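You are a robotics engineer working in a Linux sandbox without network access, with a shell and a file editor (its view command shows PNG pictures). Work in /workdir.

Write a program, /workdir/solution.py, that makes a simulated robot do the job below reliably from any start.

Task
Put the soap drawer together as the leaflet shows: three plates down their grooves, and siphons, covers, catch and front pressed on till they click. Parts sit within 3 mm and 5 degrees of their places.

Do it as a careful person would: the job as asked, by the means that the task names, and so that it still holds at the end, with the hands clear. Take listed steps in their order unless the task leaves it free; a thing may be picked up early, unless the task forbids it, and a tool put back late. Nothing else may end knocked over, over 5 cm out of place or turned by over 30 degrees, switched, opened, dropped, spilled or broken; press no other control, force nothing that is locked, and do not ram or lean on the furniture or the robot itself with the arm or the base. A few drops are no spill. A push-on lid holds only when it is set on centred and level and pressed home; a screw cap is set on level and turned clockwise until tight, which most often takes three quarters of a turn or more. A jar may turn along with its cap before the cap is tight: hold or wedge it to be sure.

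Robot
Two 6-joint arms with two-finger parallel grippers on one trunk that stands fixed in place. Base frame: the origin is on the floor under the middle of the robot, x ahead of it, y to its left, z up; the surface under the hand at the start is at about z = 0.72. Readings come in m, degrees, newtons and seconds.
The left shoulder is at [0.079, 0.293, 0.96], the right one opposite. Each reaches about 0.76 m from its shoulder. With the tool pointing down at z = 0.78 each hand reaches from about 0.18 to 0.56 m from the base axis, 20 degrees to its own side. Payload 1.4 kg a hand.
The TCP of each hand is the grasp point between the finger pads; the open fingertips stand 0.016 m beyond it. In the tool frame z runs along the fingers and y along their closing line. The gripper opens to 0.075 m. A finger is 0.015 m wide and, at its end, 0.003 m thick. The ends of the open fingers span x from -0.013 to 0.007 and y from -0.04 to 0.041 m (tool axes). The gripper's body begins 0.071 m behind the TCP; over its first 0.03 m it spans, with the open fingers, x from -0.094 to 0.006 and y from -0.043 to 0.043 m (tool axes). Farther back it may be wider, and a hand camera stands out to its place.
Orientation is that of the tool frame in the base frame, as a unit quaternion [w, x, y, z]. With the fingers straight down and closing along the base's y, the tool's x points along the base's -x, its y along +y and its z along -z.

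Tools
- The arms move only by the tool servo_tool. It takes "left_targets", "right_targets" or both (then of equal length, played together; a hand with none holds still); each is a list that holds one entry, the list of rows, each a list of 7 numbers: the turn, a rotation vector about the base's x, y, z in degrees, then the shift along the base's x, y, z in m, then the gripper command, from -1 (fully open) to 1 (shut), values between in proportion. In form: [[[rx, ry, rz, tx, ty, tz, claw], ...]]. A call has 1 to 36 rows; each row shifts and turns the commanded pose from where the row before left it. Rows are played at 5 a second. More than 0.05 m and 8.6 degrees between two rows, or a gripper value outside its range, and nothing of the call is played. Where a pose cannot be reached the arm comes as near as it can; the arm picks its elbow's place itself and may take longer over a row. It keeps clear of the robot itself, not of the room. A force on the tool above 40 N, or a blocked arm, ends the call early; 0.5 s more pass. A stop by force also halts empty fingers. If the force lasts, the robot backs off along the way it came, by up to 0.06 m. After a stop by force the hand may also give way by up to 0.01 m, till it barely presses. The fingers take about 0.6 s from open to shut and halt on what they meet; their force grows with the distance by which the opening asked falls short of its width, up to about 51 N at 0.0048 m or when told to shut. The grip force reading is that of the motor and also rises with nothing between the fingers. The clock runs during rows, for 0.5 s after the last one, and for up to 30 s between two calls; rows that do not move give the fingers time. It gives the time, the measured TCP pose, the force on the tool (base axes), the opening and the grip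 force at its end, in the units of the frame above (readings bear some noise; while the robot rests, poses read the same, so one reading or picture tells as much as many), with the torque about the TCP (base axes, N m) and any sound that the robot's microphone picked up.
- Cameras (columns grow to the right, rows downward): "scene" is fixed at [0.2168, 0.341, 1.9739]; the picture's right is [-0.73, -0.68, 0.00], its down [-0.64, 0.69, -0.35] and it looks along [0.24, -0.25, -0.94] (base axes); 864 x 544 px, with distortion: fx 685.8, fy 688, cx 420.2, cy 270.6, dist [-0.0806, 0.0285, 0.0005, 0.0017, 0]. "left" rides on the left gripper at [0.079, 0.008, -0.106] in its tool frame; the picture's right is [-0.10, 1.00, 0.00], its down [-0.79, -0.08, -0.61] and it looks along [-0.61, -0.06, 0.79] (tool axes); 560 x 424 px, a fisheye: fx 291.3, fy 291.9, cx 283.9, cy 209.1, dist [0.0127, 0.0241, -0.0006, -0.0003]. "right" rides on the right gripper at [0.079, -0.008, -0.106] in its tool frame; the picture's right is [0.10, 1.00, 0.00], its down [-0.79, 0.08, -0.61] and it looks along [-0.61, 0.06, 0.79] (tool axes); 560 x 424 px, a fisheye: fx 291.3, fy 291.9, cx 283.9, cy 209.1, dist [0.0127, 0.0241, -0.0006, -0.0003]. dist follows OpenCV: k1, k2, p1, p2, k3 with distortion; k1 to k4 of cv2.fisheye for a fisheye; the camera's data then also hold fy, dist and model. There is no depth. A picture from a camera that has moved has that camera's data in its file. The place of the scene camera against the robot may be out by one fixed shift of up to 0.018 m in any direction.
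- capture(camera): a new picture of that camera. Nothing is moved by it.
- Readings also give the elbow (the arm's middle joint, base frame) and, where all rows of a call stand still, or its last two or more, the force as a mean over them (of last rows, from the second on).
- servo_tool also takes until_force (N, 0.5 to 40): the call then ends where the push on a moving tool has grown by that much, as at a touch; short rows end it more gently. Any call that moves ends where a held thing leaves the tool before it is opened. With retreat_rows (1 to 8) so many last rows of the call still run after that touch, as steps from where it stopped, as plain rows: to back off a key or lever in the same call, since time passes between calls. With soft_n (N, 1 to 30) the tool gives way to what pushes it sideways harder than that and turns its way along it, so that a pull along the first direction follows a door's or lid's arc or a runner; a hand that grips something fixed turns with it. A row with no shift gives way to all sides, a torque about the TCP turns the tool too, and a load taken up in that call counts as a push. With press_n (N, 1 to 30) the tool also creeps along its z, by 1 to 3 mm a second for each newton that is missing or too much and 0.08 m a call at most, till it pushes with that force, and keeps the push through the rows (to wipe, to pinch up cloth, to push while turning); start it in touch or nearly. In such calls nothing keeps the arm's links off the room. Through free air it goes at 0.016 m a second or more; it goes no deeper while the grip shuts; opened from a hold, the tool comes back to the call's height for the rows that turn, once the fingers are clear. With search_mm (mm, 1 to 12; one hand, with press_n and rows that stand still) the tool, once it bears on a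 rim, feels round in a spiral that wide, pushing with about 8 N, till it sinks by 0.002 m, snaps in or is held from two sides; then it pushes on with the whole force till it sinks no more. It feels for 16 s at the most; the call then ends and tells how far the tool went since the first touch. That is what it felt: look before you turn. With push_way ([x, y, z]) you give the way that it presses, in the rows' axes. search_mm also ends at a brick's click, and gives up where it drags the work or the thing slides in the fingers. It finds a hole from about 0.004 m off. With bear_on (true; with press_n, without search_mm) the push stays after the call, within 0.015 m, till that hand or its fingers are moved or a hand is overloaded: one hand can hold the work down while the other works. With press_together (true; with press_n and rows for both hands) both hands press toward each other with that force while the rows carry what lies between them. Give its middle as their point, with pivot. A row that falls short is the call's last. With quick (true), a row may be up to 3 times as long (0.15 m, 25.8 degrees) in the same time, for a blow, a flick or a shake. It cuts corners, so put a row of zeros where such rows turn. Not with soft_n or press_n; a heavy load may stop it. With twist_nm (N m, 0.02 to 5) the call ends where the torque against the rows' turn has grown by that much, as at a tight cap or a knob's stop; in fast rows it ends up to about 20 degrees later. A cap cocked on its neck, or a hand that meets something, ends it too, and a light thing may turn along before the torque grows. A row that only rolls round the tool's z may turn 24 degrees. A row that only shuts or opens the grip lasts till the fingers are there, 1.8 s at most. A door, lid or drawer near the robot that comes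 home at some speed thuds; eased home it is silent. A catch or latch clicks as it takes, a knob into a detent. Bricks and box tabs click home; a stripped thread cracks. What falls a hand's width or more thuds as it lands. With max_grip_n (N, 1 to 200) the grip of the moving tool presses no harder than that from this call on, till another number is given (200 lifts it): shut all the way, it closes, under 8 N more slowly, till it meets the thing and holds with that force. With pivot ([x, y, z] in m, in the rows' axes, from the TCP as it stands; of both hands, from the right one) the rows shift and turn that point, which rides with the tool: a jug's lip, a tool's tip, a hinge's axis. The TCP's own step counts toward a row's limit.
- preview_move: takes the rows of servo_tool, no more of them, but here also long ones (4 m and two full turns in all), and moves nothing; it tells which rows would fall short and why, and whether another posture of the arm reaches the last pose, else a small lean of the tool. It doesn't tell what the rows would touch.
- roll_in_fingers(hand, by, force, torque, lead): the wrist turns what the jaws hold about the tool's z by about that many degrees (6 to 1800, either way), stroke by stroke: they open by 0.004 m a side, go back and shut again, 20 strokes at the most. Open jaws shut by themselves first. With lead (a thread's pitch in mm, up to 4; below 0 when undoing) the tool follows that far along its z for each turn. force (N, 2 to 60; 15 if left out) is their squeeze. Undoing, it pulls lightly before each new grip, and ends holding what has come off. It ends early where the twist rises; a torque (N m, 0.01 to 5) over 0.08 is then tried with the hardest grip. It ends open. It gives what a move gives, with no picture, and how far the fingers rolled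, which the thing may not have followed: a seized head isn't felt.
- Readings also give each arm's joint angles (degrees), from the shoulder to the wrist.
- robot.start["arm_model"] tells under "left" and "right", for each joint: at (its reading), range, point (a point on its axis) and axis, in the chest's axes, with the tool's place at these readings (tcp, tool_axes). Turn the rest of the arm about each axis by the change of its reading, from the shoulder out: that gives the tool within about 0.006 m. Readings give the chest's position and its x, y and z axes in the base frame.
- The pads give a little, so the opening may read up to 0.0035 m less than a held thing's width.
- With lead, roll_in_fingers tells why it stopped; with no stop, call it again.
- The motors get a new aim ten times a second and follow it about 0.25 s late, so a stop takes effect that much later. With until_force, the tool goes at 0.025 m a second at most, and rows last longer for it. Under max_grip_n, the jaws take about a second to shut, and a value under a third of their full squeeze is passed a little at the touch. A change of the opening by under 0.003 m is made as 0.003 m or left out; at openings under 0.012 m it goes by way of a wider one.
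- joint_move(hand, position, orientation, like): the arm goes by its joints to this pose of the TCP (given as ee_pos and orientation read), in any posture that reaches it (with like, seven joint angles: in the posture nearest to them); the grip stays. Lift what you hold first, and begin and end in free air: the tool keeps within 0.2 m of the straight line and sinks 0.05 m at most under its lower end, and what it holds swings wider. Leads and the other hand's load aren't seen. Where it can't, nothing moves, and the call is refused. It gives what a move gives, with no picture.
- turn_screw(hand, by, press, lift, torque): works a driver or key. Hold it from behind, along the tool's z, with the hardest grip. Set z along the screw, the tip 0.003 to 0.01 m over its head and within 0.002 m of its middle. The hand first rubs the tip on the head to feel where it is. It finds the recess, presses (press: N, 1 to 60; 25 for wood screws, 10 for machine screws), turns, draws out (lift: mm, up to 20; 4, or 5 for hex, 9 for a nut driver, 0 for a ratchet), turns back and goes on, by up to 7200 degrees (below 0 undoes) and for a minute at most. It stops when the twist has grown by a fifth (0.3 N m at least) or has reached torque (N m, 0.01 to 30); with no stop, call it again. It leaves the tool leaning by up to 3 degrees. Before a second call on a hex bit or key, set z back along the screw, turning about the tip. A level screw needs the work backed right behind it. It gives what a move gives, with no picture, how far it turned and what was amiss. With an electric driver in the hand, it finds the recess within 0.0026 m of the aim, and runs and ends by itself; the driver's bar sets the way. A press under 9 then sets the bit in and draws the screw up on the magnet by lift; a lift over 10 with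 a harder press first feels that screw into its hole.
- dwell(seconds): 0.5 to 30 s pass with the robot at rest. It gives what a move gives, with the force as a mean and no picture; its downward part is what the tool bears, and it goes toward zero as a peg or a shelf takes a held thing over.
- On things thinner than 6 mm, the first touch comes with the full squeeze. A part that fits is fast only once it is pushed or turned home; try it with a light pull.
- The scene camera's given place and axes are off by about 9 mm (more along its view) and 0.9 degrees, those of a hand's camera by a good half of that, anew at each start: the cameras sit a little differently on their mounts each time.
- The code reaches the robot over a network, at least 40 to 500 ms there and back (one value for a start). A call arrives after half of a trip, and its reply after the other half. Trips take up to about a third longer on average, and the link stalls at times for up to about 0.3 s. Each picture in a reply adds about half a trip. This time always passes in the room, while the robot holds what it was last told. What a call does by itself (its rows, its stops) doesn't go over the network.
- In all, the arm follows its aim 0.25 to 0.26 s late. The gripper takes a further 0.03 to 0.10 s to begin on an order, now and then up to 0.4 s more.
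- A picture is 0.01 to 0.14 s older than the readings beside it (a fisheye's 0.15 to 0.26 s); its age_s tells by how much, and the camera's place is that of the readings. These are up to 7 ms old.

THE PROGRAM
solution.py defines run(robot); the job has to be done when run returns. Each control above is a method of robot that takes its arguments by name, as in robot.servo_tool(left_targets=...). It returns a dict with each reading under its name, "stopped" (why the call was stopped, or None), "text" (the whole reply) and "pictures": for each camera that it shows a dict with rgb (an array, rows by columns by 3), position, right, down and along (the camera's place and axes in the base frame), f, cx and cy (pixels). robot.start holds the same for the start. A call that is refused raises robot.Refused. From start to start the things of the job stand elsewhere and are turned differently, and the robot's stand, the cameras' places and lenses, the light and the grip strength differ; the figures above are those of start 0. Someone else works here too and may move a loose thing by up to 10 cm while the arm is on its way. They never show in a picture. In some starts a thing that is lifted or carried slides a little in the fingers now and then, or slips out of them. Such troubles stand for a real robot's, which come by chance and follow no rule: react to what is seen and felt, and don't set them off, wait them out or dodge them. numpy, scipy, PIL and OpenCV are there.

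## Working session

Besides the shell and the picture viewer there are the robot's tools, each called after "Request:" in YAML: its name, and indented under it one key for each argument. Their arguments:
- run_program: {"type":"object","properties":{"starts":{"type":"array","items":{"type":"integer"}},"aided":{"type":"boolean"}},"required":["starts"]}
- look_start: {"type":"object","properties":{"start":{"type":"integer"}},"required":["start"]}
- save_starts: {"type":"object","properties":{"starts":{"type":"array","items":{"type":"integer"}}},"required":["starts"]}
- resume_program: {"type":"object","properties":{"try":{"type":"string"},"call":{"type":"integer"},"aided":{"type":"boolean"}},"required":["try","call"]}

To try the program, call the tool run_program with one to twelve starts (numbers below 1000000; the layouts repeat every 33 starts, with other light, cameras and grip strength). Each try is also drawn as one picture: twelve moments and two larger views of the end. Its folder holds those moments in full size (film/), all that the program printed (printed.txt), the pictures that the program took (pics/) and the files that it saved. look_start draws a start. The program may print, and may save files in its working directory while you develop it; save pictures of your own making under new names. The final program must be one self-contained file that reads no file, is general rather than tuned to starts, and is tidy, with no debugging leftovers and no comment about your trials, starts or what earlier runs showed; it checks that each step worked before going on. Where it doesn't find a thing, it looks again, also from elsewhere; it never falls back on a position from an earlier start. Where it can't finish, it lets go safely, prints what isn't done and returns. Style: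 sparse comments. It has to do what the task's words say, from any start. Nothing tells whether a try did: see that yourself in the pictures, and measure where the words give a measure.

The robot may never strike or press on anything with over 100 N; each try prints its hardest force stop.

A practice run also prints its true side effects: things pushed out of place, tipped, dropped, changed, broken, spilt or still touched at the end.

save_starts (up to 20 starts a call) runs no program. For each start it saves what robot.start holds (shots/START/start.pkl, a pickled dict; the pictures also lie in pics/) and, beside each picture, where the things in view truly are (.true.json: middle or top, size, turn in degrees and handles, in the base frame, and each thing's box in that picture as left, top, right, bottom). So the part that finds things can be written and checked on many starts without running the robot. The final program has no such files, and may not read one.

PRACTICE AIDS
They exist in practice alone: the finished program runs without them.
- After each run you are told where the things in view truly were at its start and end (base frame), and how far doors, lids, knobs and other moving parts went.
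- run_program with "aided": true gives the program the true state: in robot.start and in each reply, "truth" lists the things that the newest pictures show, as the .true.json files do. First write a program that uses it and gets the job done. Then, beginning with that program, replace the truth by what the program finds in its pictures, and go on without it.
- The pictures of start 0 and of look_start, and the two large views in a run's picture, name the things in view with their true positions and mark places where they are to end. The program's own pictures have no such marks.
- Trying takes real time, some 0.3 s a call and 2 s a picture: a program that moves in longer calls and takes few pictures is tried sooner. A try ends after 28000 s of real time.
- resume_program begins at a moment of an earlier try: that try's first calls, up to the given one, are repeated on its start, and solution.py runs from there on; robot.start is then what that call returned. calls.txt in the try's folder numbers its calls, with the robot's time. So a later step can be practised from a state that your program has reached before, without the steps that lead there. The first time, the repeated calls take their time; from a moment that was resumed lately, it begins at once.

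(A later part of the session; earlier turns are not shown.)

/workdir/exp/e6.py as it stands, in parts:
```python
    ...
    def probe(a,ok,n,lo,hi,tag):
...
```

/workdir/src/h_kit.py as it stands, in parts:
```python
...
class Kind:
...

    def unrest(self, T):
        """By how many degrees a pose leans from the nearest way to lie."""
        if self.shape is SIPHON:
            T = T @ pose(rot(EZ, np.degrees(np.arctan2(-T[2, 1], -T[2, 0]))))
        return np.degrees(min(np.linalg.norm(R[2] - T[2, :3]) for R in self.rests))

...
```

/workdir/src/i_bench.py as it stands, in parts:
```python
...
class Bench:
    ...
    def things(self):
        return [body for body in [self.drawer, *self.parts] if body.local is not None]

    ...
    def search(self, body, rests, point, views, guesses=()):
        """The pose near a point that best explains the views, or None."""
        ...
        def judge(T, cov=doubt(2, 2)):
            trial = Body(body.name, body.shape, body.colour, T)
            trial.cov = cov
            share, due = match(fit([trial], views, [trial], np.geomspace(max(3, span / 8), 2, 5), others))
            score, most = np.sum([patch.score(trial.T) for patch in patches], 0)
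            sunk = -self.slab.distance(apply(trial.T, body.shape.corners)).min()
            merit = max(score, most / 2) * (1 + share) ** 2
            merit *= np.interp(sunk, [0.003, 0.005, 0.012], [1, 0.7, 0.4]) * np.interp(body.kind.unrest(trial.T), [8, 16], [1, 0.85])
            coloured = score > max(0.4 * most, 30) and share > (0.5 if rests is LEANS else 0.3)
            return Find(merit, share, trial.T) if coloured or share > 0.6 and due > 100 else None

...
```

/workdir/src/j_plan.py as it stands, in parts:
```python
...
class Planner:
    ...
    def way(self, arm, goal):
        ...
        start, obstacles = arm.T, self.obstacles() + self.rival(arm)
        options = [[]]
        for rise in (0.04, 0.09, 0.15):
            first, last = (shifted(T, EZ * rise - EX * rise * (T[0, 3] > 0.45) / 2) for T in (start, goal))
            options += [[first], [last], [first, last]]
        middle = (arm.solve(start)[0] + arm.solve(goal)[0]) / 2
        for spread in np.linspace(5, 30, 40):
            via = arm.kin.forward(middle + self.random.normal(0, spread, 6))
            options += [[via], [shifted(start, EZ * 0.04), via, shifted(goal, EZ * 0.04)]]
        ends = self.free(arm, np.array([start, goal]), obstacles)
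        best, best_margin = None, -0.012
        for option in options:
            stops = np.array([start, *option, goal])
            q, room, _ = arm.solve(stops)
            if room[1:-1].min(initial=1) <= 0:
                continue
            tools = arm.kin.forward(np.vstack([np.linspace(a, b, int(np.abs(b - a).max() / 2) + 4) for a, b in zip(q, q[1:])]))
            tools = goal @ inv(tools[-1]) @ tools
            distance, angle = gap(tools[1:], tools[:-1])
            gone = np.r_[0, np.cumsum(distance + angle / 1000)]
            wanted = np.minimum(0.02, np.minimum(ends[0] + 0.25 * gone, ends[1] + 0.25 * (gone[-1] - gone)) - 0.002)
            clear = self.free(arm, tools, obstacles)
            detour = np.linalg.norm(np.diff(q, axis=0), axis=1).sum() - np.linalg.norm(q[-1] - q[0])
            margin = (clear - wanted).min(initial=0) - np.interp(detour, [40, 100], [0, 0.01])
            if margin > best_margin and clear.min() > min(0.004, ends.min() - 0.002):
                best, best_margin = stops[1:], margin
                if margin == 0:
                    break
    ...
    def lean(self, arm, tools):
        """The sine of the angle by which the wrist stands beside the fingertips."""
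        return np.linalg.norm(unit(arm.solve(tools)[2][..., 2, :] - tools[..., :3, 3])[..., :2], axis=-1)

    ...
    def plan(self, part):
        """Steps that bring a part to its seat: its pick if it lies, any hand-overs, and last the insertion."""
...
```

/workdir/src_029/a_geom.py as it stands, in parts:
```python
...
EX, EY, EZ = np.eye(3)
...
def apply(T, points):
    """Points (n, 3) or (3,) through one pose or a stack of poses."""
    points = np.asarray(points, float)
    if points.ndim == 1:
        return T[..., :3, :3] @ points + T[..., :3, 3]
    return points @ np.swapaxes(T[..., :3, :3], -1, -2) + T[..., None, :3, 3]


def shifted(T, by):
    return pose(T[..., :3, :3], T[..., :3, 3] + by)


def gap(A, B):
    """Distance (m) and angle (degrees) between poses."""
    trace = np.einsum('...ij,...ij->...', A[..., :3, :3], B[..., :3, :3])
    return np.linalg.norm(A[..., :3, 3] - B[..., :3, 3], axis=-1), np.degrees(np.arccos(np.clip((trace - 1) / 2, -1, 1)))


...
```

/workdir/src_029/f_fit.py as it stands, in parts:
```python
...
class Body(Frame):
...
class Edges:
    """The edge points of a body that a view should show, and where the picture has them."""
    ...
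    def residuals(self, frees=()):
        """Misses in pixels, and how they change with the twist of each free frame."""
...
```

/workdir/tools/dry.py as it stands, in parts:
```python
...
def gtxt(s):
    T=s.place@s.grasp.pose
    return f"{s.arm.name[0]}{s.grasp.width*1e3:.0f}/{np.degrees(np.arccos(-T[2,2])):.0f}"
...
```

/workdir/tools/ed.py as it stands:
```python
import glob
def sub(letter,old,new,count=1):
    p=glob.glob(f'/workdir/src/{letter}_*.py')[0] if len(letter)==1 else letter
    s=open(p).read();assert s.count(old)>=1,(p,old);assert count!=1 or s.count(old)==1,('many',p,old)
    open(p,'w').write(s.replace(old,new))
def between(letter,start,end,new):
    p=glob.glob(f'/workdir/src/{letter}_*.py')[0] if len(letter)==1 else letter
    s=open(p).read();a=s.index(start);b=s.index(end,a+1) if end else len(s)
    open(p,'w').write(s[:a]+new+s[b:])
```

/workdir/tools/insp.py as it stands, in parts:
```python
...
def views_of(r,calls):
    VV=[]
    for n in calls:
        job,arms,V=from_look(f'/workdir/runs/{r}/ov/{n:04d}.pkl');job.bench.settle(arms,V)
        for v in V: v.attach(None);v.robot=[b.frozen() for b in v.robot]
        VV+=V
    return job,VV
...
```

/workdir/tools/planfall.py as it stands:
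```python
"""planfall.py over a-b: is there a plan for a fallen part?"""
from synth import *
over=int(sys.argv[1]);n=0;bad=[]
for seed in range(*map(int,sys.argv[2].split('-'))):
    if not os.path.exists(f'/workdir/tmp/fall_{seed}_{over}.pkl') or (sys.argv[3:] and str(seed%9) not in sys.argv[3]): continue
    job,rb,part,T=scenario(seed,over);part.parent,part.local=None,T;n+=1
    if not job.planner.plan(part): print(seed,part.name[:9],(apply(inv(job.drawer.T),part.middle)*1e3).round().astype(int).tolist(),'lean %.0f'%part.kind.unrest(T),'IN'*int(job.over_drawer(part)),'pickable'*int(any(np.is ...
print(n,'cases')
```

```bash
cd /workdir/tools && PYTHONPATH=. python3 - <<'EOF'
from ed import *
sub('j',"""            options += [[via], [shifted(start, EZ * 0.04), via, shifted(goal, EZ * 0.04)]]
""","""            if via[0, 3] > 0.22:
                options += [[via], [shifted(start, EZ * 0.04), via, shifted(goal, EZ * 0.04)]]
""")
sub('j',"""            distance, angle = gap(tools[1:], tools[:-1])
            gone =""","""            if self.bench.drawer.parent is arm:
                upright = (tools @ self.bench.drawer.local)[:, 2, 2]
                if upright.min() < min(0.94, upright[0] - 0.02):
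                    continue
            distance, angle = gap(tools[1:], tools[:-1])
            gone =""")
sub('i',"""            merit = max(score, most / 2) * (1 + share) ** 2
            merit *= np.interp(sunk, [0.003, 0.005, 0.012], [1, 0.7, 0.4]) * np.interp(body.kind.unrest(trial.T), [8, 16], [1, 0.85])
""","""            odds = np.interp(sunk, [0.003, 0.005, 0.012], [1, 0.7, 0.4]) * np.interp(body.kind.lean(trial.T), [8, 16], [1, 0.85])
            merit = odds * max(score, most / 2) * (1 + share) ** 2
""")
sub('h',"def unrest(self, T)","def lean(self, T)")
EOF
sed -i 's/unrest/lean/' planfall.py
cat > pl2.py <<'EOF'
from insp import *
from dry import gtxt
for r,calls in (('031_start380',(529,532)),('031_start383',(549,552)),('031_start383',(573,576))):
    job,V=views_of(r,calls);p=job.parts[6];p.local=job.bench.search(p,p.kind.rests,p.middle,V).T
    for a in job.arms: a.local=a.home
    t=time.time();print(r,[gtxt(s) for s in job.planner.plan(p)],round(time.time()-t),len(p.kind.grasps.cost))
EOF
python3 pl2.py; awk 'length>130{print FILENAME": "FNR": "length}' ../src/*.py; (python3 allinsp.py '02[69]_*' . > ../tmp/o1.txt 2>&1 & timeout 500 python3 allinsp.py '031_*3[78][0568]' . > ../tmp/o2.txt 2>&1; wait); cat ../tmp/o[12].txt | wc -l; cat ../tmp/o[12].txt | awk '/CHANGED|NONE|rror/ || ($(NF)>0.93 && $(NF)<1.5)' | head -30
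```

```text
031_start380 ['r9/43', 'l5/59', 'l5/8'] 0 1500
031_start383 [] 0 1500
031_start383 ['l5/8', 'r55/63', 'l26/72', 'l26/7'] 1 1500
173
10267 red ca [628, 631] up -0.77 moved 2 share 0.93 rival 0.56 up -0.03 ratio 0.58 CHANGED 2/178
60272 yellow [468, 471] up 1.00 moved 0 share 0.80 rival 0.71 up 1.00 ratio 0.94 
rt375 grey d [216, 219] up 0.02 moved 23 share 0.42 rival 0.45 up 0.04 ratio 1.51 CHANGED 17/90
rt378 teal f [972, 975] up -0.41 moved 1 share 0.72 rival 0.69 up 0.31 ratio 0.98 
rt380 yellow [410, 413] up -0.91 moved 0 share 0.86 rival 0.83 up 0.91 ratio 0.95 
rt386 back s [407, 410] up 1.00 moved 1 share 0.80 rival 0.49 up -1.00 ratio 0.59 CHANGED 779/0
```

```bash
cd /workdir/tools && cat > pl3.py <<'EOF'
from insp import *
for r,calls,k in (('031_start383',(549,552),6),('031_start383',(573,576),6),('031_start380',(410,413),5),('027_start303',(795,798),5),('028_start348',(409,412),5)):
    job,V=views_of(r,calls);p=job.parts[k];B=job.bench;C.clear();f=B.search(p,p.kind.rests,p.middle,V);print(r,'chosen up %.2f'%f.T[2,2])
    for s,d,sc,mo,T,mid in [max([c for c in C if c[4][2,2]*g>0],key=lambda c:c[0]) for g in (1,-1)]:
        t=Body('t',p.shape,p.colour,T);G=[Edges(v,t,[o for o in B.things() if o is not p]+v.robot).search(2) for v in V]
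        met=np.concatenate([(np.abs(e.residuals()[0])<1.2)&(e.weight>.05) for e in G])
        print('  up %.2f share %.2f/%d score %d/%d lean %.0f sunk %.1f all %.2f/%d'%(T[2,2],s,d,sc,mo,p.kind.lean(T),-B.slab.distance(apply(T,p.shape.corners)).min()*1e3,met.mean(),len(met)))
EOF
python3 pl3.py
```

```text
031_start383 chosen up -0.70
  up 0.70 share 0.90/375 score 741/822 lean 44 sunk -19.5 all 0.76/572
  up -0.70 share 0.80/415 score 748/828 lean 3 sunk -6.7 all 0.75/651
031_start383 chosen up 0.96
  up 0.72 share 0.52/487 score 469/658 lean 43 sunk -20.0 all 0.55/665
  up -0.92 share 0.37/393 score 561/811 lean 25 sunk -10.9 all 0.39/570
031_start380 chosen up -0.91
  up 0.91 share 0.83/468 score 1028/1036 lean 24 sunk -56.0 all 0.75/532
  up -0.91 share 0.86/671 score 1036/1043 lean 5 sunk -56.0 all 0.80/820
027_start303 chosen up -0.94
  up 0.94 share 0.76/511 score 820/882 lean 20 sunk -39.2 all 0.71/567
  up -0.94 share 0.78/692 score 829/896 lean 1 sunk -40.3 all 0.75/797
028_start348 chosen up 1.00
  up 1.00 share 0.85/562 score 386/439 lean 0 sunk 0.3 all 0.84/644
  up -1.00 share 0.46/787 score 373/450 lean 20 sunk 12.3 all 0.41/923
```

```bash
cd /workdir; ls; wc -l src/*.py; cat tools/build.py
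```

```text
__pycache__
exp
pics
runs
shots
solution.py
src
src_015
src_017
src_019
src_020
src_026
src_028
src_029
src_old
src_pre_tidy
start0
tmp
tools
  125 src/a_geom.py
   54 src/b_kin.py
   75 src/c_shape.py
   45 src/d_parts.py
   52 src/e_view.py
  179 src/f_fit.py
  249 src/g_arm.py
  103 src/h_kit.py
  329 src/i_bench.py
  291 src/j_plan.py
  393 src/k_job.py
 1895 total
"""build.py [upto letter] [extra file]: concatenates src into solution.py"""
import sys,glob,os
upto=sys.argv[1] if len(sys.argv)>1 else 'z'
parts=[open(f).read().strip('\n') for f in sorted(glob.glob('/workdir/src/*.py')) if os.path.basename(f)[0]<=upto]
parts+=[open(f).read().strip('\n') for f in sys.argv[2:]]
open('/workdir/solution.py','w').write('\n\n\n'.join(parts)+'\n')
compile(open('/workdir/solution.py').read(),'solution.py','exec')
```

```bash
cd /workdir; cp -r src src_033; python3 tools/build.py z; wc solution.py
diff -r src_029 src | head -150; cd tools; time OMP_NUM_THREADS=1 python3 smoke.py 2>&1 | tail -30
```

```text
 1915 12149 99828 solution.py
diff -r src_029/h_kit.py src/h_kit.py
49a50,55
>     def lean(self, T):
>         """By how many degrees a pose leans from the nearest way to lie."""
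>         if self.shape is SIPHON:
>             T = T @ pose(rot(EZ, np.degrees(np.arctan2(-T[2, 1], -T[2, 0]))))
>         return np.degrees(min(np.linalg.norm(R[2] - T[2, :3]) for R in self.rests))
> 
78c84
<                   [(EY, (0, 82, 102, 180))], 30.5, 14, 12, [(EY, 28.5), (EY, 34.2)])
---
>                   [(EY, (0, 82, 102, 180))], 30.5, 14, 24, [(EY, 28.5), (EY, 34.2)])
80c86,87
<                  + [(EY, (x, 0, 8), 55, 0.5) for x in (-32, 32)] + [(EZ, (x, 0, 7.4), 3.3, 0.8) for x in (-41, 39)],
---
>                  + [(EY, (x, 0, 8), 55, 0.5) for x in (-32, 32)] + [(EZ, (x, 0, 7.4), 3.3, 0.8) for x in (-41, 39)]
>                  + [(EZ, (x, y, 4.5), 9, 2) for x in (-34, 34) for y in (-23, 23)],
diff -r src_029/i_bench.py src/i_bench.py
166c166,167
<             merit = max(score, most / 2) * (1 + share) ** 2 * np.interp(sunk, [0.003, 0.005, 0.012], [1, 0.7, 0.4])
---
>             odds = np.interp(sunk, [0.003, 0.005, 0.012], [1, 0.7, 0.4]) * np.interp(body.kind.lean(trial.T), [8, 16], [1, 0.85])
>             merit = odds * max(score, most / 2) * (1 + share) ** 2
299c300
<         """Turns a part's pose round if it matches better that way, and tells whether it does."""
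---
>         """Turns a held part's pose round if it matches better that way, and tells whether it does."""
301c302
<         if before.due < 80 or before.share > 0.75 or part.clicked or not part.kind.twins:
---
>         if before.due < 80 or before.share > 0.75 or part.parent not in self.arms or part.clicked or not part.kind.twins:
diff -r src_029/j_plan.py src/j_plan.py
66c66,67
<             options += [[via], [shifted(start, EZ * 0.04), via, shifted(goal, EZ * 0.04)]]
---
>             if via[0, 3] > 0.22:
>                 options += [[via], [shifted(start, EZ * 0.04), via, shifted(goal, EZ * 0.04)]]
75a77,80
>             if self.bench.drawer.parent is arm:
>                 upright = (tools @ self.bench.drawer.local)[:, 2, 2]
>                 if upright.min() < min(0.94, upright[0] - 0.02):
>                     continue
80c85,86
<             margin = (clear - wanted).min()
---
>             detour = np.linalg.norm(np.diff(q, axis=0), axis=1).sum() - np.linalg.norm(q[-1] - q[0])
>             margin = (clear - wanted).min(initial=0) - np.interp(detour, [40, 100], [0, 0.01])
83c89
<                 if margin > 0:
---
>                 if margin == 0:
281a288,289
>         # Failing all that, the part is only picked up, so that it can be put down somewhere better.
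>         plans += [(1000 + cost, steps) for cost, _, _, steps in starts]
[('drawer', 0), ('orange', 0), ('grey d', 0), ('blue l', 0), ('back s', 1), ('front ', 0), ('yellow', 1), ('pink c', 2), ('red ca', 0), ('teal f', 0)]
The soap drawer is put together.
252 calls 74 s
real	1m18.479s
user	1m14.715s
sys	0m3.765s
```

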